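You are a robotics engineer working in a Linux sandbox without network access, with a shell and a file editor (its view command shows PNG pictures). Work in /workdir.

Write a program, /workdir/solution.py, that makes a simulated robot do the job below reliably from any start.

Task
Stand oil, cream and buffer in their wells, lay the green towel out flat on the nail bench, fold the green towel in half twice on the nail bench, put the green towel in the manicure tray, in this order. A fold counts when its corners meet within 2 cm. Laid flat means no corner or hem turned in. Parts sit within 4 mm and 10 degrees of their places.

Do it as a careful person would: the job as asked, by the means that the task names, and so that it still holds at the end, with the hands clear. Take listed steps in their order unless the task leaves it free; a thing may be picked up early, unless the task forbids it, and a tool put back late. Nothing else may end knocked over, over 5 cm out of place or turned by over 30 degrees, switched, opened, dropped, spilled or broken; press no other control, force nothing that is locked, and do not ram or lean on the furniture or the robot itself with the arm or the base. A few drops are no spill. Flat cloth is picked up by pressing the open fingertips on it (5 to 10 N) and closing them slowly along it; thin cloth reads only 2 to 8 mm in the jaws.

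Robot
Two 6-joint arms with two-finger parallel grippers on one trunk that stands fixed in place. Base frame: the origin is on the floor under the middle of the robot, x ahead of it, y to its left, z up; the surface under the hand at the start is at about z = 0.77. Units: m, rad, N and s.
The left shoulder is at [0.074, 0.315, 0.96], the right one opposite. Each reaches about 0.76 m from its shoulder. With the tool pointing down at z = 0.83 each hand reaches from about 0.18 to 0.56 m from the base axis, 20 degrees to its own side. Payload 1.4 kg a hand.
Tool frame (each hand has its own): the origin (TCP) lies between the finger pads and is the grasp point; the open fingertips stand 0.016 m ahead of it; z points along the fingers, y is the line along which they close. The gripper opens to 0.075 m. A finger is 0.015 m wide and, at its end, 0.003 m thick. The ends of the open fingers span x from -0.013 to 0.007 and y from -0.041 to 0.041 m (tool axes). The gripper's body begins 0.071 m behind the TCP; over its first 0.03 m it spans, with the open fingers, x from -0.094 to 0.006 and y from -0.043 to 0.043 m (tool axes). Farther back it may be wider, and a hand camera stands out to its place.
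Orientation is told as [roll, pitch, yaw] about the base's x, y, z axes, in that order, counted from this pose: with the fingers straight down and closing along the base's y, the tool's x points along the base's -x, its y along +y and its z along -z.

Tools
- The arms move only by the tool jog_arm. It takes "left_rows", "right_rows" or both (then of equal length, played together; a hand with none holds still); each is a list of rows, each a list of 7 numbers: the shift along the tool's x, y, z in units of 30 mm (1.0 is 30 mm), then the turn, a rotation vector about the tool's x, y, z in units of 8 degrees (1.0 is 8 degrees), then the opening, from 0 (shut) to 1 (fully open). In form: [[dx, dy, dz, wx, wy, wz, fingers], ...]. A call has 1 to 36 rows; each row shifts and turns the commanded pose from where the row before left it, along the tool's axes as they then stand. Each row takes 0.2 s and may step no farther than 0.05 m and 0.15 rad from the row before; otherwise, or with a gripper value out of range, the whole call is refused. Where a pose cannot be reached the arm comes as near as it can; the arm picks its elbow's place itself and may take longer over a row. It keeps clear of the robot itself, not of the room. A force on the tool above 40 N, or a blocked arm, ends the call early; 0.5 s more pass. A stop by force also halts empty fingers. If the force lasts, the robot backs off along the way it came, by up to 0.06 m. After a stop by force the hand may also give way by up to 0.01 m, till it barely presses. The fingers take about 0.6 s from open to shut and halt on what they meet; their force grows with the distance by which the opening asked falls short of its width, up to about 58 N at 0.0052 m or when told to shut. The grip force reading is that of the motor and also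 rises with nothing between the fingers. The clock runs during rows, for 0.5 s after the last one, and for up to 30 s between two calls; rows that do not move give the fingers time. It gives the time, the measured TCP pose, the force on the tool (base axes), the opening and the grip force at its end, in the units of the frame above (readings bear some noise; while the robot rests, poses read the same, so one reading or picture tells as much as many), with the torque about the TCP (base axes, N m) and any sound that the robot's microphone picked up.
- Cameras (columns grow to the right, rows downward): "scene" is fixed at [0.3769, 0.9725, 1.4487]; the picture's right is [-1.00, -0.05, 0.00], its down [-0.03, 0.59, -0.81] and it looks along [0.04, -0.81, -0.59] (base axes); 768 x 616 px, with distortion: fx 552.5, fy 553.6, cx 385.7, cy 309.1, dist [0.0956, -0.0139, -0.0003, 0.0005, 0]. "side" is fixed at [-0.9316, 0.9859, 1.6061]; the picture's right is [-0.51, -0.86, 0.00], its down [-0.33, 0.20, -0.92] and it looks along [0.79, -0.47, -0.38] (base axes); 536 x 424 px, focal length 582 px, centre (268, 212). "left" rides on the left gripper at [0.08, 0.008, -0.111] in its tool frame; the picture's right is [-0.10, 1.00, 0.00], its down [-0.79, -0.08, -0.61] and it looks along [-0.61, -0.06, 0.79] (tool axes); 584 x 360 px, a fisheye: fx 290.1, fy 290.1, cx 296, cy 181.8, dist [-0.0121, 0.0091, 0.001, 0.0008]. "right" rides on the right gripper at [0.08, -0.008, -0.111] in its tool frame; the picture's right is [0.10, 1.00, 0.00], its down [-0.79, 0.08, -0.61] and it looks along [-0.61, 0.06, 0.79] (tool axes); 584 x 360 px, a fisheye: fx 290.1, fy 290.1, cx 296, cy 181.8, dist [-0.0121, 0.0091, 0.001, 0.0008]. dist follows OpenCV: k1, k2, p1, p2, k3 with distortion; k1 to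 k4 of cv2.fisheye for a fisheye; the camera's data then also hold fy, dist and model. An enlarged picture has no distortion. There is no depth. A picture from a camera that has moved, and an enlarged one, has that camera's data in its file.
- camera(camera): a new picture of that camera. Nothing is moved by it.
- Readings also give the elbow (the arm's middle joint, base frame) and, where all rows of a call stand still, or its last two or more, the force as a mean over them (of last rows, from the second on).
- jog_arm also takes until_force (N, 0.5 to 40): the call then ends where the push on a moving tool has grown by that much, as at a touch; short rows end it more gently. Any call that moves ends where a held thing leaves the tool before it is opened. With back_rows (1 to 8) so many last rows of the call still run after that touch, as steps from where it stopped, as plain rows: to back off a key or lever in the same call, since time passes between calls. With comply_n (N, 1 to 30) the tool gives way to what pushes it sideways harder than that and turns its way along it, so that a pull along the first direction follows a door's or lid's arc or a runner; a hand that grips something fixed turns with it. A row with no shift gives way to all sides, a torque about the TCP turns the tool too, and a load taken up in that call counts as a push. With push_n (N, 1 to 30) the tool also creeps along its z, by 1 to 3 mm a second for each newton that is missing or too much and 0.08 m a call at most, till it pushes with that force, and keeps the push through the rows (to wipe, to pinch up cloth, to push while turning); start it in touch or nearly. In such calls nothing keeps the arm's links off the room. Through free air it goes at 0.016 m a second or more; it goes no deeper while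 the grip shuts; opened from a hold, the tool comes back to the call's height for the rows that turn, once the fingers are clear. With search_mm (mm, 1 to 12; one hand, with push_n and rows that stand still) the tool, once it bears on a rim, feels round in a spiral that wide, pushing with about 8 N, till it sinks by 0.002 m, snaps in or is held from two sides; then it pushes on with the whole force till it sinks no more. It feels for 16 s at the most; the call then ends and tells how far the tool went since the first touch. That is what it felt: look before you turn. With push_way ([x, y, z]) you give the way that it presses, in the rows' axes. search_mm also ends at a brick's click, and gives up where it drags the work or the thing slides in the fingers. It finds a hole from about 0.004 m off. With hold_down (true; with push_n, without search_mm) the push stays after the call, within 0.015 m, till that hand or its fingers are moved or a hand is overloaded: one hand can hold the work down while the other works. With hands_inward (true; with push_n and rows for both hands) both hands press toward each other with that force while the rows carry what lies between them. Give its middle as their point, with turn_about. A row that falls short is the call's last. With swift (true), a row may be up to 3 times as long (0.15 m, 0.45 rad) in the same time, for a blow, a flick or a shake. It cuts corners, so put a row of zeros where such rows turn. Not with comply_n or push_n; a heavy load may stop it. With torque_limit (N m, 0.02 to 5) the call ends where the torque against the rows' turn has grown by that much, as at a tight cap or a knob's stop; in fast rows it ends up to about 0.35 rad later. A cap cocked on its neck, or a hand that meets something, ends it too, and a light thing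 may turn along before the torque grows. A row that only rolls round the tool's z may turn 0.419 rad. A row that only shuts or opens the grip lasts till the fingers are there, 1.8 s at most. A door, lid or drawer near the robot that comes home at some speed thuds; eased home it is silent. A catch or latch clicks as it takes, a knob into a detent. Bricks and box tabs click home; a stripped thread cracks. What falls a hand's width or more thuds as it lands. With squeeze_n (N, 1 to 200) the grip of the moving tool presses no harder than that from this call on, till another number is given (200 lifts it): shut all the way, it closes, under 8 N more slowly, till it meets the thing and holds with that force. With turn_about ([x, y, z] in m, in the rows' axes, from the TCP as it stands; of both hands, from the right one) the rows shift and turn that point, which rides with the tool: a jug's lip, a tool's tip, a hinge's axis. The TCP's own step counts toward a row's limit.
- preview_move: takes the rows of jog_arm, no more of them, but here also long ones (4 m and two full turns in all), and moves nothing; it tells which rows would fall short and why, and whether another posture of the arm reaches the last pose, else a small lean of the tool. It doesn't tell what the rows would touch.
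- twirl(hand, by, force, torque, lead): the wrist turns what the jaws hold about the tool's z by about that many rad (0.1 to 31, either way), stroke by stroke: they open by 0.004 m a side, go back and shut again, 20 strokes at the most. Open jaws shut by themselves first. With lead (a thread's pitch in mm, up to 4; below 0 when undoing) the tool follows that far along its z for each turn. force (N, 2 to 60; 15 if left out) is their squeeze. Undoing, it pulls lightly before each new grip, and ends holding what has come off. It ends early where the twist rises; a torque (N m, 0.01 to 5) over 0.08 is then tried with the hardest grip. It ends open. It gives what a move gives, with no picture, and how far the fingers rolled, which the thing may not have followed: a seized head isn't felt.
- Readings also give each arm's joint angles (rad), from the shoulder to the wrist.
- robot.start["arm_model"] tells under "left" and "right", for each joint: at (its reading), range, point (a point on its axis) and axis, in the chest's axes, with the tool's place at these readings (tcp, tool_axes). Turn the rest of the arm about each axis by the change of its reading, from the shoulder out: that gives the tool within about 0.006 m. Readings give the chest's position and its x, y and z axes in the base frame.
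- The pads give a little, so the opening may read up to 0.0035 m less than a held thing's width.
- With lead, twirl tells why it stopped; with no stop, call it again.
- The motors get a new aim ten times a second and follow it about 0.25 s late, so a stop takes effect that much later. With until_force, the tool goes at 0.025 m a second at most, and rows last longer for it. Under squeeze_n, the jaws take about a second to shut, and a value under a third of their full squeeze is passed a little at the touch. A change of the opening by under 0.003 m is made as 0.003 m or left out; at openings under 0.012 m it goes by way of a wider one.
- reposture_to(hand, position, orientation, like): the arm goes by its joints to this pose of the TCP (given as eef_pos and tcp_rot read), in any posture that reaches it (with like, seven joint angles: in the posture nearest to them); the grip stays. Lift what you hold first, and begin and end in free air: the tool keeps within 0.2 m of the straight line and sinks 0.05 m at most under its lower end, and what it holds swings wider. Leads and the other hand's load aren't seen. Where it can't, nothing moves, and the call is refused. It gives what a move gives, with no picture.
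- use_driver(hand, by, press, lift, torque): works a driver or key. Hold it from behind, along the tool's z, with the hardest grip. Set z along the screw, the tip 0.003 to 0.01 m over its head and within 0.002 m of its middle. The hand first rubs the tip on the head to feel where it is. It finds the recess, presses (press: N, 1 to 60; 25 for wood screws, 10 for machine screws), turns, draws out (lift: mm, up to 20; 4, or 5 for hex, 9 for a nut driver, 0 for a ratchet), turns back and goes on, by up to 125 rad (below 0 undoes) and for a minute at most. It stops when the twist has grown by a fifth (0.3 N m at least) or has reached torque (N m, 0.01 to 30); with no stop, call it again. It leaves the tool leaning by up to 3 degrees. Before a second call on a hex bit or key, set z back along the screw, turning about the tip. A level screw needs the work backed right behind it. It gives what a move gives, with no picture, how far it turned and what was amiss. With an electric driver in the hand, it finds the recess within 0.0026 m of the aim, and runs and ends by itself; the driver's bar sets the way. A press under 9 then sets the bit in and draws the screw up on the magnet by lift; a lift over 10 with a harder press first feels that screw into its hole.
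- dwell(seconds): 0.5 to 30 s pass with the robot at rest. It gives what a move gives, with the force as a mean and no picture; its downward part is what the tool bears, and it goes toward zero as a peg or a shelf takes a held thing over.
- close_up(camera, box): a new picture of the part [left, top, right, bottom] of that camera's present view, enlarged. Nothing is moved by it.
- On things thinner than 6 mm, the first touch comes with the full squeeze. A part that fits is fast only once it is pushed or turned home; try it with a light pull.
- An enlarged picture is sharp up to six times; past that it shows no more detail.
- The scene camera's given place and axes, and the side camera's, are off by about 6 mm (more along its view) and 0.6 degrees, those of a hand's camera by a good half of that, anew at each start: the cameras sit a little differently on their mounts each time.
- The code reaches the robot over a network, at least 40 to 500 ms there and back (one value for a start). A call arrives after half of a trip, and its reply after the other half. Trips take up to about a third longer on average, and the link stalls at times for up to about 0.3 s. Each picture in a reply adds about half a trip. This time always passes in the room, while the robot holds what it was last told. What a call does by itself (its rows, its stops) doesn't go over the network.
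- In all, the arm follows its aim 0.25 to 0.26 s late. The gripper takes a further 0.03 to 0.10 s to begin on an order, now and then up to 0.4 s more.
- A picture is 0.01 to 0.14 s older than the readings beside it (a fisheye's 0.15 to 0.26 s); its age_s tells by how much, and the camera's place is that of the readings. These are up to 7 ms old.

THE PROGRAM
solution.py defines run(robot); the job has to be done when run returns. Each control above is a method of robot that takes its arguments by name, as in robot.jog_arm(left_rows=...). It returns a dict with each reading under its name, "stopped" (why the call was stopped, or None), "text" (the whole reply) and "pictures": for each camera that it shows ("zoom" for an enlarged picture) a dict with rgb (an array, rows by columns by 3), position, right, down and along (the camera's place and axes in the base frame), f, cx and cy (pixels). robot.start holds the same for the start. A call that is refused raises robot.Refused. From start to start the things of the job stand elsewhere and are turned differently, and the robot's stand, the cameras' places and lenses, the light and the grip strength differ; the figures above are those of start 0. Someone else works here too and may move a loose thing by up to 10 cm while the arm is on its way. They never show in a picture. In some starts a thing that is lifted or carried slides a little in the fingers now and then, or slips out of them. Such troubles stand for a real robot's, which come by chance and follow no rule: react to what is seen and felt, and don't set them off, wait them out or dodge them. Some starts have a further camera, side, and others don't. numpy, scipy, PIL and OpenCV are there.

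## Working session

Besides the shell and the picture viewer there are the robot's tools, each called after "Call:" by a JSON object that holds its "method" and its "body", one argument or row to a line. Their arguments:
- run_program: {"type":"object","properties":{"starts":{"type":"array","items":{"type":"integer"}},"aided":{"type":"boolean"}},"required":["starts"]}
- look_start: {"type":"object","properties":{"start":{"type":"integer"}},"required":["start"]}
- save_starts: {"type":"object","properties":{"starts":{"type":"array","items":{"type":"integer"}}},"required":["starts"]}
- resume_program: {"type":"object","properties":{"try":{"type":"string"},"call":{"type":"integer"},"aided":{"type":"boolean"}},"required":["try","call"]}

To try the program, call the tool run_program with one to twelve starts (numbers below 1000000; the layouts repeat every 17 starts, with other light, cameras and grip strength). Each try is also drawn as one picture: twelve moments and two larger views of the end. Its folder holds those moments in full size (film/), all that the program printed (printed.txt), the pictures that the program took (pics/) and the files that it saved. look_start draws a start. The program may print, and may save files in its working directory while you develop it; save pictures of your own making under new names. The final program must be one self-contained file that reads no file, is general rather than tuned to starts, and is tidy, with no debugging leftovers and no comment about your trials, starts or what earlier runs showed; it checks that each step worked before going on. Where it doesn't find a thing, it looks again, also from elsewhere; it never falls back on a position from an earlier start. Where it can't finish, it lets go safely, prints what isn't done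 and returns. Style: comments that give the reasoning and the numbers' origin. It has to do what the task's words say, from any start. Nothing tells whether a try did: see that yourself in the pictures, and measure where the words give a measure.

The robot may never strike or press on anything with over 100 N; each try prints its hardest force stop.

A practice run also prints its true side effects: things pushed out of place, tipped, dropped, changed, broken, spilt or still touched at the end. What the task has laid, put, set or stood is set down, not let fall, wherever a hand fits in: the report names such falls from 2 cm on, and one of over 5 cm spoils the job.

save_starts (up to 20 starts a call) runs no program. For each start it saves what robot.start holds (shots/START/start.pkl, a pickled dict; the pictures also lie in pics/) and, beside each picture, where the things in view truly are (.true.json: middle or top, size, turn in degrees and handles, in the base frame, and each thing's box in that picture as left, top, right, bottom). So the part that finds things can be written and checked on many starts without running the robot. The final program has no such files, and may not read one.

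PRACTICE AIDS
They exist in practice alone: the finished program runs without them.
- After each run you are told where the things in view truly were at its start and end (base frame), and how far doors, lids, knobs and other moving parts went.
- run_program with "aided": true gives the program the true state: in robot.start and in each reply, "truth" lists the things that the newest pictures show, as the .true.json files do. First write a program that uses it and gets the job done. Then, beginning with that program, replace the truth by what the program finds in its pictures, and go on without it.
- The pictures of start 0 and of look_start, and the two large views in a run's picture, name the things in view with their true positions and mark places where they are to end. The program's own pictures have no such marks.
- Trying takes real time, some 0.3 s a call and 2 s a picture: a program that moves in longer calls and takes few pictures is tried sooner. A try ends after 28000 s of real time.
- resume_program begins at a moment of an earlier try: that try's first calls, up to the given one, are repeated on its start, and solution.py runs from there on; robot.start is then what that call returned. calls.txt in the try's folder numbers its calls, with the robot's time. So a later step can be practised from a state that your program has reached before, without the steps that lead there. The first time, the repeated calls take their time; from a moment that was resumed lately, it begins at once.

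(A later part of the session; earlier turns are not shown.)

```bash
cd /workdir && cat src/k_fold.py
```

```text
class Folder:
    """Folds the flat towel twice and puts it in the tray."""

    INSET = 0.03    # how far from the short hems the first fold is pinched
    # The second fold leaves the outer layer 2 cm behind the inner one, as it has farther to go round. Pinches that
    # are turned by this much (rad) slide the halves of the first fold along each other, which makes up for half of it.
    SKEW = 0.3
    TILT = -0.28    # rad: at the packet's fold, this brings the outer fingertip lower than the inner by its thickness

    def __init__(self, hands, tray, standing):
        self.hands, self.rig, self.bench, self.tray, self.standing = hands, hands.rig, hands.bench, tray, standing
        # The once folded towel is laid where the right hand reaches its left end and the left hand its middle.
        self.home = np.array([min(self.bench.edge + 0.11, 0.5), min(-0.14, tray.box(0)[:, 1].min() - LONG / 2 - 0.042)])
        self.packet = None  # about where the twice folded towel lies

    @staticmethod
    def axes(cloth):
        """The middle of the towel's rectangle, the way of its longer sides (to the left), and its length and width."""
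        a, b, c, _ = corners = cloth.rectangle()
        long, short = sorted([a - b, c - b], key=np.linalg.norm, reverse=True)
        return corners.mean(0), unit(long) * np.sign(long[1]), np.linalg.norm(long), np.linalg.norm(short)

    def checked(self, cloth, lengths, widths, what):
        """The towel, if it makes a full rectangle of about this size. Layers that do not meet make it larger."""
        _, _, length, width = self.axes(cloth)
        log(what, mm([length, width]), 'fill %.2f' % (cloth.area / length / width), pairs(), tw())
        if not (lengths[0] < length < lengths[1] and widths[0] < width < widths[1] and cloth.area > 0.8 * length * width):
            raise Lost("the towel is not %s" % what)
        return cloth

    def hover(self, places, opening, height=0.05):
        """Bring the open fingers over places, each given with the tool's axes."""
        for arm in places:
            arm.grip = opening / 0.075
        self.hands.travel({arm: self.hands.slanted(arm, at(xy, BENCH_Z + height), R) for arm, (xy, R) in places.items()}, 0.9)

    def lift(self, plans, height, least, press=Hands.PRESS):
        """Pinch up the towel where its top lies so high; the jaws have to read at least so much."""
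        hands = self.hands
        hands.holding = {arm: np.zeros(2) for arm in hands.take(plans, press, BENCH_Z + height, 0.0015)}
        if min(arm.gap for arm in plans) < least:
            raise Lost("the towel does not come up in the fingers")

    def see_flat(self):
        cloth = Spreader(self.hands).inspect()
        if not Spreader.is_flat(cloth):
            raise Lost("the towel no longer lies flat")
        return cloth

    def first_fold(self, cloth):
        """Long hem onto long hem, with both hands.

        A pinch leaves a ripple that would spoil the corners' meeting, so the towel is pinched on the line of the fold.
        Lifted, its halves hang side by side with their corners free, and they are drawn down onto the bench together.
        """
        hands, rig = self.hands, self.rig
        middle, along, _, _ = self.axes(cloth)
        ahead = -left_of(along)
        places = {}
        for arm in rig.arms:
            xy = middle + arm.side * along * (LONG / 2 - self.INSET)
            places[arm] = xy, hands.steady(arm, [at(xy, BENCH_Z + h) for h in (-0.01, 0.03)], heading(-arm.side * along) + self.SKEW)
        self.hover(places, hands.OPENING)
        for arm, (xy, R) in places.items():
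            near, outward = Cloth([rig.look(arm)]), arm.side * along
            centre, end = near.centre(xy, ahead, 0.018), near.border(xy - 0.02 * outward, outward, 0.03)
            if true('green towel'): C = corners(); ends = C[np.argsort(C[:, 1] * arm.side)[2:], :2]; log(' true', mm(np.dot(ends.mean(0) - centre, ahead)), mm(dist(*ends)))  #DEV
            log(' centre', arm.name, mm(centre - xy), 'inset', mm(dist(end, xy)), 'width', mm(dist(near.border(xy, ahead, 0.018), near.border(xy, -ahead, 0.018))))
            if dist(centre, xy) > 0.025 or abs(np.dot(end - xy, outward) - self.INSET) > 0.025:
                raise Lost("the towel has been moved")
            places[arm] = centre, R
        self.lift({arm: (xy, R, (0, 0)) for arm, (xy, R) in places.items()}, 0.003, 0.003)
        span, depth = dist(*(xy for xy, _ in places.values())), SHORT / 2 - hands.OPENING / 2
        routes = {}
        for arm, (xy, R) in places.items():
            end, R = self.home + [-0.07, arm.side * span / 2], rot_z(-self.SKEW) @ R
            # The way down is shallow while the hems touch, so that both halves trail and neither can splay forward.
            routes[arm] = [hands.slanted(arm, at(xy, BENCH_Z + depth + 0.045), R)] + [
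                hands.slanted(arm, at(end + [back, 0], BENCH_Z + h), rot_z(-heading(ahead)) @ R) for back, h in (
                    (depth + 0.08, depth + 0.05), (depth + 0.075, depth + 0.035), (depth - 0.025, depth - 0.025),
                    (0.03, 0.035), (0, 0.012))]
        hands.convey({arm: route[:2] for arm, route in routes.items()}, 0.12, rest=3)
        log(' hangs', [mm(a.gap) for a in rig.arms], [mm(a.tip()) for a in rig.arms], [round(np.degrees(a.lean())) for a in rig.arms], tw())
        hands.convey({arm: route[2:] for arm, route in routes.items()}, 0.1)
        log(' down', [mm(a.tip()) for a in rig.arms], tw())
        hands.release(rig.arms, 0.04)

    def see_strip(self):
        places = {arm: self.home + [-0.02, 0.16 * arm.side] for arm in self.rig.arms}
        return self.checked(self.hands.survey(places, CLOTH_Z + 0.003, 0.0), (0.39, 0.445), (0.125, 0.168), "folded once")

    def second_fold(self, cloth):
        """Short hem onto short hem: the right hand turns the left half over like a page, and the other stays as it lies.

        One finger stands on the bench beyond the hem and sweeps both layers up against the other, which pins them.
        """
        hands, rig, arm = self.hands, self.rig, self.rig.right
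        opening, reach, inset = 0.07, 0.063, 0.042   # the inner finger stands so far from the short and the long hem
        along = self.axes(cloth)[1]
        start, goal = (cloth.extreme(side * along - left_of(along)) for side in (1, -1))
        along = unit(start - goal)
        ahead = -left_of(along)
        place = lambda: start - inset * ahead - along * (reach - opening / 2)
        yaw = heading(ahead)
        # Some lean keeps the hand's body from the extractor at the end of the turn.
        lean = max(hands.least_lean(arm, [(at(place() + 0.01 * along, BENCH_Z + h), yaw, -0.05) for h in (-0.01, 0.04)]), 0.25)
        R = hands.tilted(yaw, lean, -0.05)
        rig.park(rig.left)
        self.hover({arm: (place(), R)}, opening)
        start = Cloth([rig.look(arm)], CLOTH_Z + 0.003).box_corner(start, along, ahead)
        if true('green towel'): C = corners()[:, :2]; log(' start', mm(start), mm((C - start) @ along), mm((C - start) @ ahead), 'lean %.0f' % np.degrees(lean))  #DEV
        self.lift({arm: (place(), R, -along * opening / 2)}, 0.005, 0.006, 0.018)
        spot, held = hands.pinched[arm], start - hands.pressed[arm] + along * opening / 2
        # By as much as the hand fell short of its sweep, the towel has been dragged to the left.
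        goal = goal + along * (opening / 2 - np.dot(hands.pressed[arm] - spot, along))
        # Let go, the hem springs out to 26 mm less than the length it was held by, and 9 mm ahead (both measured).
        end = lambda: goal + along * (np.dot(held, along) - 0.026) - ahead * (np.dot(held, ahead) + 0.009)
        # The arc keeps inside the circle round the fold, so that the lower half is never pulled at.
        arc = lambda *stops: [hands.pose(at(spot + s * (end() - spot), BENCH_Z + h), hands.tilted(yaw, lean, tilt))
                              for s, h, tilt in stops]
        hands.convey({arm: arc((0.15, 0.055, 0), (0.4, 0.08, 0), (0.6, 0.08, 0))}, 0.1, rest=2)
        log(' mid', mm(arm.gap), 'held', mm(held), tw())
        try:
            if arm.gap < 0.006:
                raise Lost("a layer slipped from the fingers")
            goal = Cloth([rig.look(arm)], CLOTH_Z + 0.003).box_corner(goal, -along, ahead)
        except Lost:
            hands.convey({arm: arc((0.4, 0.08, 0), (0.15, 0.055, 0), (0, 0.02, 0))}, 0.1)
            raise
        if true('green towel'): C = corners()[:, :2]; log(' goal', mm(goal), mm((C - goal) @ along), mm((C - goal) @ ahead))  #DEV
        route = arc((0.82, 0.06, 0.5), (0.94, 0.035, 0.8), (1, 0.016, 0.8))
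        hands.convey({arm: route}, 0.1)
        rig.settle({arm: route[-1]}, 0.003, 1)
        log(' down', mm(arm.gap), mm(arm.tip() - at(end(), BENCH_Z)), tw())
        # Freed, the pinched hem springs open. The lower finger is then drawn out from under it.
        hands.release([arm], opening, {arm: UP}, at(-opening * along, 0.01))
        self.packet = goal + along * LONG / 4 - ahead * SHORT / 4

    def see_packet(self):
        arm = self.rig.right if self.packet[1] < 0 else self.rig.left
        self.rig.park(self.rig.other(arm))
        cloth = self.hands.survey({arm: self.packet}, CLOTH_Z + 0.01, 0.0, twice=True)
        self.packet = self.axes(cloth)[0]
        return self.checked(cloth, (0.185, 0.228), (0.125, 0.172), "folded twice")

    def into_tray(self, cloth):
        """Take the packet by its fold, which holds all layers together, and draw it over the rim into the open part."""
        hands, rig, arm, opening = self.hands, self.rig, self.rig.left, 0.055
        tray = self.tray = track_tray(rig, self.tray)[0]
        middle, along, length, _ = self.axes(cloth)
        # One finger stands on the bench beside the fold and pushes it up against the other, which pins the packet.
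        yaw, xy = heading(-left_of(along)), middle + along * (length / 2 + 0.012 - opening / 2)
        lean = hands.least_lean(arm, [(at(xy - along * back, BENCH_Z + h), yaw, self.TILT)
                                      for back in (0, 0.03) for h in (-0.005, 0.035)])
        R = hands.tilted(yaw, lean, self.TILT)
        if clearance(hand_points(*hands.pose(at(xy, BENCH_Z + 0.008), R), opening), self.standing) < 0.003:
            raise Lost("the hand has no room beside the towel")
        self.hover({arm: (xy, R)}, opening, 0.06)
        near = Cloth([rig.look(arm)], BENCH_Z + 0.014)
        seen = near.border(xy - 0.03 * along, along, 0.02) + along * (0.012 - opening / 2)
        log(' fold', mm(seen - xy), 'lean', round(np.degrees(lean)))
        if dist(seen, xy) > 0.03:
            raise Lost("the towel has been moved")
        self.lift({arm: (seen, R, -along * opening / 2)}, 0.008, 0.006)
        route, last = self.way_in(tray, hands.pinched[arm], along, length, lean)
        try:
            hands.convey({arm: route}, 0.12)
            log(' enters', mm(arm.gap), tw())
            hands.convey({arm: last}, 0.08)
        finally:
            self.packet = arm.tip()[:2] - 0.07 * along
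        log(' down', mm(arm.tip()), tw())
        hands.release([arm], 0.028)

    def way_in(self, tray, spot, along, length, lean):
        """The poses by which the left hand draws the packet from a spot into the tray, and those that set it down."""
        hands, arm = self.hands, self.rig.left
        quarters = round(tray.yaw / (np.pi / 2))
        yaw = tray.yaw - quarters * np.pi / 2
        inward, goal = way(yaw + np.pi / 2), tray.to_base(tray.OPEN_MIDDLE)[:2]
        # The hems trail 3 cm less than the packet's length behind the fingers, and have to clear the rim.
        stop = max(length / 2, length + 0.006 - tray.OPEN_HALF[1 - quarters % 2]) - 0.03
        stops = [(goal + s * inward, h) for s, h in ((-0.17, 0.065), (0.0, 0.06), (stop - 0.015, 0.045), (stop, 0.026))]
        stops = [(xy, h) for xy, h in stops[:2] if np.dot(xy - spot, inward) > 0.06] + stops[2:]
        # A trailing end follows late, so the hand swings a little beyond the tray's line first.
        if np.dot(stops[0][0] - spot, inward) > 0.15:
            aside = np.dot(goal - spot, left_of(inward))
            stops.insert(0, (spot + 0.11 * inward + 1.2 * aside * left_of(inward), 0.06))
        # The hand's axes change no more than it takes to keep 15 mm from the things in the wells, and off the mirror.
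        options = []
        for new, tilt in itertools.product(np.arange(0, hands.MOST_LEAN, 0.025), (self.TILT, 0.0, 0.15)):
            poses = [hands.pose(at(xy, BENCH_Z + h), hands.tilted(yaw, new, tilt) if np.dot(xy - goal, inward) > -0.1
                                else hands.tilted(yaw, lean, self.TILT)) for xy, h in stops]
            if min(arm.room(*pose) for pose in poses[-2:]) > 0:
                clear = min(clearance(hand_points(*pose, 0.028), self.standing) for pose in poses[-2:])
                options.append((min(clear, 0.015) - 0.002 * (abs(new - lean) + tilt), poses))
        if not options:
            raise Lost("the tray is out of the left hand's reach")
        poses = max(options, key=lambda option: option[0])[1]
        log(' way in', 'lean %.2f' % lean, np.round(poses[-1][1][:, 2], 2), mm(max(o[0] for o in options)), mm(stop))
        start = hands.pose(at(spot + 0.03 * along, BENCH_Z + 0.05), hands.tilted(heading(-left_of(along)), lean, self.TILT))
        return [start] + poses[:-1], poses[-1:]

    def in_tray(self, cloth):
        """Whether the packet lies within the tray's walls, and keeps off the wells."""
        own = self.tray.to_own(cloth.outline)
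        log(' beyond', mm(own.min(0)), mm(own.max(0)))
        return np.all(abs(own) < Tray.HALF + 0.002) and own[:, 1].max() < Tray.WELLS["cream"][1] - 0.01

    def repeat(self, see, step, cloth=None):
        """Do a step, and again if it fails but leaves the towel in shape; see() objects if it does not."""
        for _ in range(3):
            cloth = cloth or see()
            try:
                return step(cloth)
            except Lost as lost:
                log('LOST', lost)
                self.hands.put_down()
                cloth = None
        raise Lost("the towel cannot be taken up")

    def run(self, done):
        """Do the towel's steps, and note each in done. If a fold goes wrong, the towel is laid out flat again."""
        first = len(done)
        for _ in range(6):
            del done[first:]
            cloth = Spreader(self.hands).run()
            done.append("flat")
            checkpoint(self.rig, 'flat%d' % _)  #DEV
            try:
                self.repeat(self.see_flat, self.first_fold, cloth)
                self.repeat(self.see_strip, self.second_fold)
                cloth = self.see_packet()
                break
            except Lost as lost:
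                log('LOST', lost)
                self.hands.put_down()
        else:
            raise Trouble("the folds do not come out right")
        done.append("folded")
        checkpoint(self.rig, 'packet', packet=self.packet)  #DEV
        for _ in range(3):
            self.repeat(self.see_packet, self.into_tray, cloth)
            cloth = self.see_packet()
            if self.in_tray(cloth):
                done.append("in the tray")
                return
        raise Trouble("the towel does not lie within the tray")
```

```bash
cd /workdir && cat src/a_head.py src/b_arm.py src/c_rig.py
```

```text
"""Stand oil, cream and buffer in their wells; lay the green towel flat, fold it twice, put it in the tray."""
import copy
import itertools

import cv2
import numpy as np
from scipy import ndimage
from scipy.optimize import least_squares
from scipy.spatial.transform import Rotation

BENCH_Z = 0.77      # the task's height of the bench; the calibration makes it exact
UP = np.array([0.0, 0.0, 1.0])
DOWN = np.diag([-1.0, 1.0, -1.0])   # the tool's axes at roll = pitch = yaw = 0
TIP = np.array([0.0, 0.0, 0.016])   # the fingertips, in the tool's axes
HANDS = ("left", "right")


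class Trouble(Exception):
    """A step cannot be completed."""


class Lost(Trouble):
    """A thing is not where it should be, or no longer in the fingers: the step has to start afresh."""


def unit(v):
    v = np.asarray(v, float)
    return v / (np.linalg.norm(v, axis=-1, keepdims=True) + 1e-12)


def wrap(angle, period=2 * np.pi):
    return (angle + period / 2) % period - period / 2


def rot_x(a):
    c, s = np.cos(a), np.sin(a)
    return np.array([[1, 0, 0], [0, c, -s], [0, s, c]])


def rot_y(a):
    c, s = np.cos(a), np.sin(a)
    return np.array([[c, 0, s], [0, 1, 0], [-s, 0, c]])


def rot_z(a):
    c, s = np.cos(a), np.sin(a)
    return np.array([[c, -s, 0], [s, c, 0], [0, 0, 1]])


def rot_vec(w):
    return Rotation.from_rotvec(w).as_matrix()


def vec_of(R):
    return Rotation.from_matrix(R).as_rotvec()


def aim(yaw=0.0, lean=0.0, roll=0.0):
    """Tool axes: rolled about the fingers' own line, leant away from the camera's side, then yawed."""
    return rot_z(yaw) @ rot_y(-lean) @ rot_z(roll) @ DOWN


def at(xy, z):
    return np.array([xy[0], xy[1], z], float)


def heading(v):
    return np.arctan2(v[1], v[0])


def way(angle):
    return np.array([np.cos(angle), np.sin(angle)])


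def dist(a, b):
    return float(np.linalg.norm(np.asarray(a, float) - np.asarray(b, float)))


# ---------------------------------------------------------------------------------------------- arms

class Chain:
    """Closed-form kinematics of one arm, with its sizes taken from the robot's own arm model.

    The joints are a turret, three parallel pitch joints, a side tilt and a roll whose axis meets the tilt's.
    Angles count from: arm plane ahead, upper arm upright, each link in line with the one before it.
    """

    USED = [0, 1, 3, 4, 5, 6]   # the model lists a seventh joint that does not move

    def __init__(self, model, chest):
        point = np.array(model["point"])[self.USED] + chest
        axis = unit(np.array(model["axis"])[self.USED])
        tcp, R = np.array(model["tcp"]) + chest, np.array(model["tool_axes"]).T
        wrist = point[5] + axis[5] * np.dot(point[4] - point[5], axis[5])
        self.base = at(point[0], point[1][2])
        self.ahead = dist(point[1][:2], point[0][:2])
        self.links = [dist(point[1], point[2]), dist(point[2], point[3]), dist(point[3], wrist)]
        self.tcp = R.T @ (tcp - wrist)
        q = self.solve(tcp, R)
        self.sign = np.sign(np.sum(self.jacobian(q)[3:].T * axis, axis=1))
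        self.zero = q - self.sign * np.array(model["at"])[self.USED]
        self.low, self.high = np.sort(self.sign[:, None] * np.array(model["range"])[self.USED]
                                      + self.zero[:, None], axis=1).T

    def angles(self, readings):
        return self.sign * np.array(readings)[self.USED] + self.zero

    def frames(self, q):
        """The joints' points from the turret to the wrist, and the axes of the last link and of the tool."""
        turret = rot_z(q[0])
        points = [self.base, self.base + turret[:, 0] * self.ahead]
        for length, pitch in zip(self.links, np.cumsum(q[1:4])):
            link = turret @ rot_y(pitch)
            points.append(points[-1] + link[:, 2] * length)
        return points, link, link @ rot_x(q[4]) @ rot_z(q[5])

    def pose(self, q):
        points, _, R = self.frames(q)
        return points[-1] + R @ self.tcp, R

    def jacobian(self, q):
        points, link, R = self.frames(q)
        axes = np.array([UP, link[:, 1], link[:, 1], link[:, 1], link[:, 0], R[:, 2]])
        levers = points[-1] + R @ self.tcp - np.array(points + points[-1:])
        return np.vstack([np.cross(axes, levers).T, axes.T])

    def solve(self, p, R):
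        """Elbow-up angles for a pose; beyond the reach the elbow's angle comes out negative."""
        wrist = p - R @ self.tcp - self.base
        turret = heading(wrist)
        M = rot_z(-turret) @ R
        pitch = np.arctan2(M[0, 2], M[2, 2]) % (2 * np.pi)
        N = rot_y(-pitch) @ M
        a, b, c = self.links
        x = np.hypot(wrist[0], wrist[1]) - self.ahead - c * np.sin(pitch)
        z = wrist[2] - c * np.cos(pitch)
        cos_elbow = (x * x + z * z - a * a - b * b) / (2 * a * b)
        elbow = np.arccos(max(cos_elbow, -1.0)) if cos_elbow <= 1 else 1 - cos_elbow
        shoulder = np.arctan2(x, z) - np.arctan2(b * np.sin(elbow), a + b * np.cos(elbow))
        return np.array([turret, shoulder, elbow, wrap(pitch - shoulder - elbow),
                         np.arctan2(-N[1, 2], N[2, 2]), np.arctan2(-N[0, 1], N[0, 0])])


def hand_blocks(gap):
    """Corners (tool axes) of convex blocks round each finger, the body, the wrist and the camera.

    Sizes are the task's, with the fingers' taper and the camera's box taken from pictures.
    """
    finger = np.array([[0.007, 0, 0.016], [-0.013, 0, 0.016], [0.007, 0.004, 0.016], [-0.013, 0.004, 0.016],
                       [0, 0, -0.071], [-0.085, 0, -0.071], [-0.005, 0.03, -0.06], [-0.08, 0.03, -0.06]])
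    boxes = [((0.006, -0.094), (-0.046, 0.046), (-0.071, -0.101)), ((-0.008, -0.08), (-0.036, 0.036), (-0.101, -0.2)),
             ((0.07, 0.092), (-0.018, 0.018), (-0.101, -0.123)), ((0.0, 0.07), (-0.012, 0.012), (-0.11, -0.125))]
    return ([(finger + [0, gap / 2, 0]) * [1, side, 1] for side in (-1, 1)]
            + [np.array(list(itertools.product(*box))) for box in boxes])


def hand_points(p, R, gap):
    """Points, a centimetre apart at the most, on all edges and diagonals of the hand's blocks."""
    first, second = np.triu_indices(8, 1)
    t = np.linspace(0, 1, 11)[:, None, None]
    return p + np.vstack([(t * b[first] + (1 - t) * b[second]).reshape(-1, 3) for b in hand_blocks(gap)]) @ R.T


class Solid:
    """An upright obstacle: a rectangle of these half sides, rounded out by a radius, up to a top."""

    def __init__(self, xy, top, half=(0.0, 0.0), yaw=0.0, radius=0.0):
        self.xy, self.top, self.half, self.R, self.radius = np.array(xy[:2]), top, half, rot_z(yaw)[:2, :2], radius

    def distance(self, points):
        beside = np.maximum(abs((points[:, :2] - self.xy) @ self.R) - self.half, 0)
        return np.maximum(np.hypot(*beside.T) - self.radius, points[:, 2] - self.top).min()


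def clearance(points, solids):
    return min((solid.distance(points) for solid in solids), default=1.0)


HAND = np.vstack(hand_blocks(0.075))
# The wrist's motor, from the wrist's point and in the last link's axes, as measured in pictures of the arm.
MOTOR = np.array(list(itertools.product((-0.105, 0.035), (-0.036, 0.036), (-0.04, 0.04))))


class Arm:
    """One arm: what it reads, where it truly is, and what it was last told.

    The readings differ from the truth by an offset in each joint and a shift of the whole arm, both found by
    calibrate(). Friction makes each joint rest a little behind its command, on the side it came from.
    """

    PLAY = np.array([5, 17, 18, 14, 12, 11]) * 1e-3     # rad: measured lag of each joint behind its command
    SAG = np.array([0, 2, -5, 2, 0, 0]) * 1e-3          # rad: the part of that lag that gravity gives
    MARGIN = np.array([0.1, 0.1, 0.1, 0.05, 0.1, 0.06])  # rad kept from the joints' ends, room for the lead
    STRAIGHT = 0.25                                     # rad: a straighter elbow is too near the singularity

    def __init__(self, name, start):
        self.name = name
        self.side = 1 if name == "left" else -1
        self.chain = Chain(start["arm_model"][name], np.array(start["chest position"]))
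        self.offset, self.shift = np.zeros(6), np.zeros(3)
        self.mount_turn, self.mount_shift = np.zeros(3), np.zeros(3)
        self.fence = np.array([9.0, 9.0])   # the near right corner (x, y) of the ground that the mirror takes
        self.sides = np.zeros(6)            # the side of its play on which each joint's command lies
        self.read(start)
        self.command = self.q.copy()
        self.grip = min(self.gap / 0.075, 1.0)

    def read(self, reply):
        self.reading = (np.array(reply[self.name + "_eef_pos"]),
                        Rotation.from_euler("xyz", reply[self.name + "_tcp_rot"]).as_matrix() @ DOWN)
        self.q = self.chain.angles(reply[self.name + "_joint angles"])
        p, R = self.chain.pose(self.q)
        # The pose is read with more digits than the angles, so it refines them.
        miss = np.r_[self.reading[0] - p, 0.2 * vec_of(self.reading[1] @ R.T)]
        J = self.chain.jacobian(self.q) * np.array([1, 1, 1, 0.2, 0.2, 0.2])[:, None]
        self.q = self.q + np.linalg.solve(J.T @ J + 0.002 * np.eye(6), J.T @ miss)
        self.gap = reply[self.name + "_opening"]
        self.force = np.array(reply[self.name + "_contact_force"])

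    def pose(self, q=None):
        """The true pose of the TCP."""
        p, R = self.chain.pose((self.q if q is None else q) + self.offset)
        return p + self.shift, R

    def solve(self, p, R):
        """The readings at which the TCP truly has this pose."""
        return self.chain.solve(np.asarray(p) - self.shift, R) - self.offset

    def trespass(self, q):
        """How far the hand or the wrist reaches over the fence, whose side slants so that paths can round it."""
        points, link, R = self.chain.frames(q + self.offset)
        body = points[-1] + self.shift + np.vstack([(self.chain.tcp + HAND) @ R.T, MOTOR @ link.T])
        return np.max(body[:, 0] - self.fence[0] - 2 * np.maximum(self.fence[1] - body[:, 1], 0))

    def room(self, p, R):
        """How far (rad) the pose keeps from the joints' limits and the fence; negative if it is not to be had."""
        q = self.solve(p, R)
        joints = min(np.min(q - self.chain.low - self.MARGIN), np.min(self.chain.high - self.MARGIN - q),
                     q[2] - self.STRAIGHT)
        return joints if joints < 0 else min(joints, -5 * self.trespass(q))

    def outward(self, p):
        """The heading from the turret to a point: the yaw at which the arm reaches farthest."""
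        return heading(np.asarray(p)[:2] - self.chain.base[:2])

    def least_lean(self, p, yaw, least=0.0, most=1.6):
        """The smallest lean at which the tool reaches p with this yaw, or None."""
        for lean in np.arange(least, most + 1e-6, 0.025):
            if self.room(p, aim(yaw, lean)) > 0.02:
                return lean
        return None

    def tool_at(self, tip, yaw, least=0.0):
        """Axes that bring the fingertips to a place, as upright as may be; the yaw gives way if it must."""
        out = self.outward(tip)
        for share in (1, 0.8, 0.6, 0.4, 0.2, 0):
            for lean in np.arange(least, 1.6, 0.025):
                R = aim(out + share * wrap(yaw - out), lean)
                # Leant far over, the camera hangs lower than the fingertips.
                if self.room(tip - R @ TIP, R) > 0.02 and tip[2] + (R @ [0.092, 0, -0.117])[2] > BENCH_Z + 0.012:
                    return R
        raise Lost("a place is out of the %s arm's reach" % self.name)

    def view_of(self, xy, yaw):
        """A pose from which the hand's camera sees a place on the bench from 0.3 m above it."""
        for lean, ahead in itertools.product(np.arange(0, 1.0, 0.05), (0.36, 0.2)):
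            R = aim(yaw, lean)
            # Up to 0.55 rad ahead of the fingers' own line, nothing of the hand is in the camera's way.
            p = at(xy[:2] - way(yaw) * 0.3 * np.tan(lean + ahead), BENCH_Z + 0.3) - R @ [0.08, 0, -0.111]
            if self.room(p, R) > 0.02:
                return p, R
        raise Lost("the %s hand cannot look there" % self.name)

    def yaw(self):
        return heading(self.pose()[1][:, 1]) - np.pi / 2

    def lean(self):
        return np.arccos(np.clip(-self.pose()[1][2, 2], -1, 1))

    def tip(self):
        p, R = self.pose()
        return p + R @ TIP

    def lead(self, path):
        """Commands for a path of angles: each joint is told to run ahead by its play, the way it moves."""
        ahead = np.clip(self.command - self.q - self.SAG, -1.4 * self.PLAY, 1.4 * self.PLAY)
        before, commands = self.q, []
        for q in path:
            step = q - before
            goal = np.sign(step) * np.maximum(0.85 * self.PLAY, np.sign(step) * ahead)
            ahead = ahead + np.clip(goal - ahead, -8 * abs(step), 8 * abs(step))
            commands.append(self.limited(q + ahead + self.SAG))
            before = q
        return commands

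    def limited(self, q):
        return np.clip(q, np.maximum(self.chain.low + 0.015, [-9, -9, 0.12, -9, -9, -9]), self.chain.high - 0.015)

    def row(self, q0, q1, grip):
        (p0, R0), (p1, R1) = self.chain.pose(q0), self.chain.pose(q1)
        return [*(R0.T @ (p1 - p0) / 0.03).tolist(), *(np.degrees(vec_of(R0.T @ R1)) / 8).tolist(), float(grip)]


class Rig:
    """Both arms and the cameras, in true base coordinates."""

    ROW_TIME = 0.2

    def __init__(self, robot):
        self.robot = robot
        self.left, self.right = self.arms = [Arm(name, robot.start) for name in HANDS]
        self.scene_turn, self.scene_shift = np.zeros(3), np.zeros(3)
        self.scene_frame = View(robot.start["pictures"]["scene"])
        self.reply = robot.start

    def other(self, arm):
        return self.right if arm is self.left else self.left

    def take(self, reply):
        self.reply = reply
        for arm in self.arms:
            arm.read(reply)

    def play(self, commands, grips=None, **options):
        """Send joint commands, one per row. Returns None, or why the call ended early."""
        count = max(len(c) for c in commands.values())
        plan = {arm: [arm.command] + list(c) + [c[-1]] * (count - len(c)) for arm, c in commands.items()}
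        rows = {arm: [] for arm in plan}
        ends = []
        for k in range(count):
            # A row may be 0.05 m and 0.15 rad long; both hands' rows are split alike to stay in step.
            whole = [arm.row(qs[k], qs[k + 1], 0) for arm, qs in plan.items()]
            parts = int(max(max(np.linalg.norm(r[:3]) * 0.03 / 0.047, np.linalg.norm(r[3:6]) * 8 / 8.2)
                            for r in whole)) + 1
            for part in range(parts):
                ends.append({arm: qs[k] + (qs[k + 1] - qs[k]) * (part + 1) / parts for arm, qs in plan.items()})
                for arm, qs in plan.items():
                    grip = grips[arm][k] if grips and arm in grips else arm.grip
                    rows[arm].append(arm.row(qs[k] + (qs[k + 1] - qs[k]) * part / parts, ends[-1][arm], grip))
        for first in range(0, len(ends), 36):
            last = min(first + 36, len(ends))
            self.take(self.robot.jog_arm(**{arm.name + "_rows": r[first:last] for arm, r in rows.items()}, **options))
            short = [value for key, value in self.reply.items() if "out of reach" in key]
            for arm in plan:
                arm.command, arm.grip = ends[last - 1][arm], rows[arm][last - 1][6]
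            if self.reply["stopped"] or short:
                # The robot has put the command back to about where the tool is.
                for arm in plan:
                    arm.command = arm.q + arm.SAG
                log("stopped:", self.reply["stopped"] or short)
                return self.reply["stopped"] or short[0]
        return None

    def follow(self, paths, rest=1, free=True, **options):
        """Run paths of joint angles, one set per row, with the lead that cancels friction."""
        commands = {arm: arm.lead(list(path) + [path[-1]] * rest) for arm, path in paths.items()}
        before = {arm: arm.q for arm in paths}
        stopped = self.play(commands, **options)
        if free and not stopped:
            for arm, path in paths.items():
                # A joint that ended in a clear move rests one play behind its command. That tells where the
                # command really is, which stops and pushes change without saying by how much.
                step = path[-1] - ([before[arm]] + list(path))[max(len(path) - 3, 0)]
                likely = arm.q + arm.SAG + np.sign(step) * arm.PLAY
                arm.command = arm.command + 0.6 * (abs(step) > 0.02) * (likely - arm.command)
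                arm.sides = np.clip((arm.command - arm.q - arm.SAG) / arm.PLAY, -1, 1)
        return stopped

    def move(self, goals, speed=0.2, joints=False, **options):
        """Move to a pose (position, axes), or through a list of poses, for each arm in goals, in step."""
        goals = {arm: [arm.pose()] + (goal if isinstance(goal, list) else [goal]) for arm, goal in goals.items()}
        legs = max(len(g) for g in goals.values()) - 1
        goals = {arm: g + [g[-1]] * (legs + 1 - len(g)) for arm, g in goals.items()}
        lengths = [max(max(dist(g[k][0], g[k + 1][0]), 0.3 * np.linalg.norm(vec_of(g[k][1].T @ g[k + 1][1])))
                       for g in goals.values()) + 1e-6 for k in range(legs)]
        marks = np.r_[0, np.cumsum(lengths)]
        count = int(np.ceil(marks[-1] / (speed * self.ROW_TIME)))
        paths = {arm: [] for arm in goals}
        for s in np.interp(np.linspace(0, marks[-1], count + 1)[1:], marks, np.arange(legs + 1)):
            k = min(int(s), legs - 1)
            for arm, g in goals.items():
                (p0, R0), (p1, R1), t = g[k], g[k + 1], s - k
                if joints:
                    q = (1 - t) * arm.solve(p0, R0) + t * arm.solve(p1, R1)
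                else:
                    q = arm.solve((1 - t) * np.asarray(p0) + t * np.asarray(p1), R0 @ rot_vec(t * vec_of(R0.T @ R1)))
                over = arm.trespass(q)
                if over > 0:
                    p, R = arm.pose(q)
                    q = arm.solve(p - [over, 0, 0], R)
                paths[arm].append(q)
        for arm, path in paths.items():
            beyond = max(np.abs(arm.limited(q) - q).max() for q in path)
            if beyond > 0.06:
                raise Lost("a pose is out of the %s arm's reach" % arm.name)
            paths[arm] = [arm.limited(q) for q in path]
        return self.follow(paths, **options)

    def settle(self, goals, within=0.002, tries=4):
        """Repeat small corrections until each tool is within this distance of its goal; a degree counts as 1 mm."""
        for _ in range(tries):
            off = {arm: (p, R) for arm, (p, R) in goals.items()
                   if max(dist(arm.pose()[0], p), 0.057 * np.linalg.norm(vec_of(arm.pose()[1].T @ R))) > within}
            if not off or self.move(off, speed=0.1):
                return

    def inch(self, arm, steps):
        """Urge some joints on by a few mrad and let the others rest. Joints stick and slip, so this has to be repeated."""
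        sides = np.sign(steps)
        self.play({arm: [arm.command + 0.6 * arm.PLAY * (sides - arm.sides) + steps] * 2})
        arm.sides = sides

    def fingers(self, openings, rows=1, **options):
        """Set the fingers (1 is fully open) over so many rows, without moving."""
        return self.play({arm: [arm.command] * rows for arm in openings},
                         {arm: np.linspace(arm.grip, to, rows + 1)[1:] for arm, to in openings.items()}, **options)

    def park(self, *arms):
        """Swing the arms out to the sides, behind the bench's front edge, where they hide nothing."""
        goals = {}
        for arm in arms or self.arms:
            goal = np.array([0.2, 0.53 * arm.side, 1.02]), aim(0.9 * arm.side, 0.25)
            if dist(arm.pose()[0], goal[0]) > 0.03:
                goals[arm] = goal
        if goals:
            self.travel(goals)

    def travel(self, goals, height=0.94, **options):
        """Go to far poses by way of a height that clears everything on the bench in front of the mirror."""
        paths = {}
        for arm, (p1, R1) in goals.items():
            p0, R0 = arm.pose()
            paths[arm] = [self.raised(arm, p0, R0, height), self.raised(arm, p1, R1, height), (p1, R1)]
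        return self.move(paths, joints=True, speed=0.22, **options)

    @staticmethod
    def raised(arm, p, R, height):
        """The pose lifted to a height; leant outward and drawn in as far as the arm needs to get there."""
        if p[2] >= height:
            return p, R
        out = at(unit((p - arm.chain.base)[:2]), 0)
        for more in np.linspace(0, 1, 21):
            for back in np.linspace(0, 0.1 * more, 3):
                pose = at(p, height) - back * out, rot_vec(more * np.cross(out, UP)) @ R
                if arm.room(*pose) > 0:
                    return pose
        return p, R

    def look(self, arm=None, at_points=None):
        """A picture from an arm's camera or the scene camera, enlarged to these points if some are given."""
        name = arm.name if arm else "scene"
        if at_points is None:
            picture = self.robot.camera(camera=name)["pictures"][name]
        else:
            frame = self.placed(self.scene_frame.copy(), None) if arm is None else self.hand_frame(arm)
            uv, size = frame.project(at_points), np.array(frame.rgb.shape[1::-1])
            low, high = np.clip(uv.min(0), 0, size - 60), np.clip(uv.max(0), 60, size)
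            box = [int(low[0]), int(low[1]), int(high[0]), int(high[1])]
            picture = self.robot.close_up(camera=name, box=box)["pictures"]["zoom"]
        return self.placed(View(picture), arm)

    def hand_frame(self, arm):
        """The view that the arm's camera has now, without taking a picture."""
        start = self.robot.start
        view = View(start["pictures"][arm.name])
        p, R = Arm(arm.name, start).reading
        view.p, view.R = arm.reading[0] + arm.reading[1] @ R.T @ (view.p - p), arm.reading[1] @ R.T @ view.R
        return self.placed(view, arm)

    def placed(self, view, arm):
        """Put a picture's camera where the calibration says it truly is."""
        view.arm = arm
        if arm is None:
            view.given = view.p, view.R
        else:
            p, R = arm.reading
            view.q, view.given = arm.q, (R.T @ (view.p - p), R.T @ view.R)
        view.p, view.R = self.camera_pose(view)
        view.hands = [(a.pose(), a.gap) for a in self.arms]
        return view

    def camera_pose(self, view):
        p, R = view.given
        if view.arm is None:
            return p + self.scene_shift, rot_vec(self.scene_turn) @ R
        tcp, axes = view.arm.pose(view.q)
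        return tcp + axes @ (p + view.arm.mount_shift), axes @ rot_vec(view.arm.mount_turn) @ R
```

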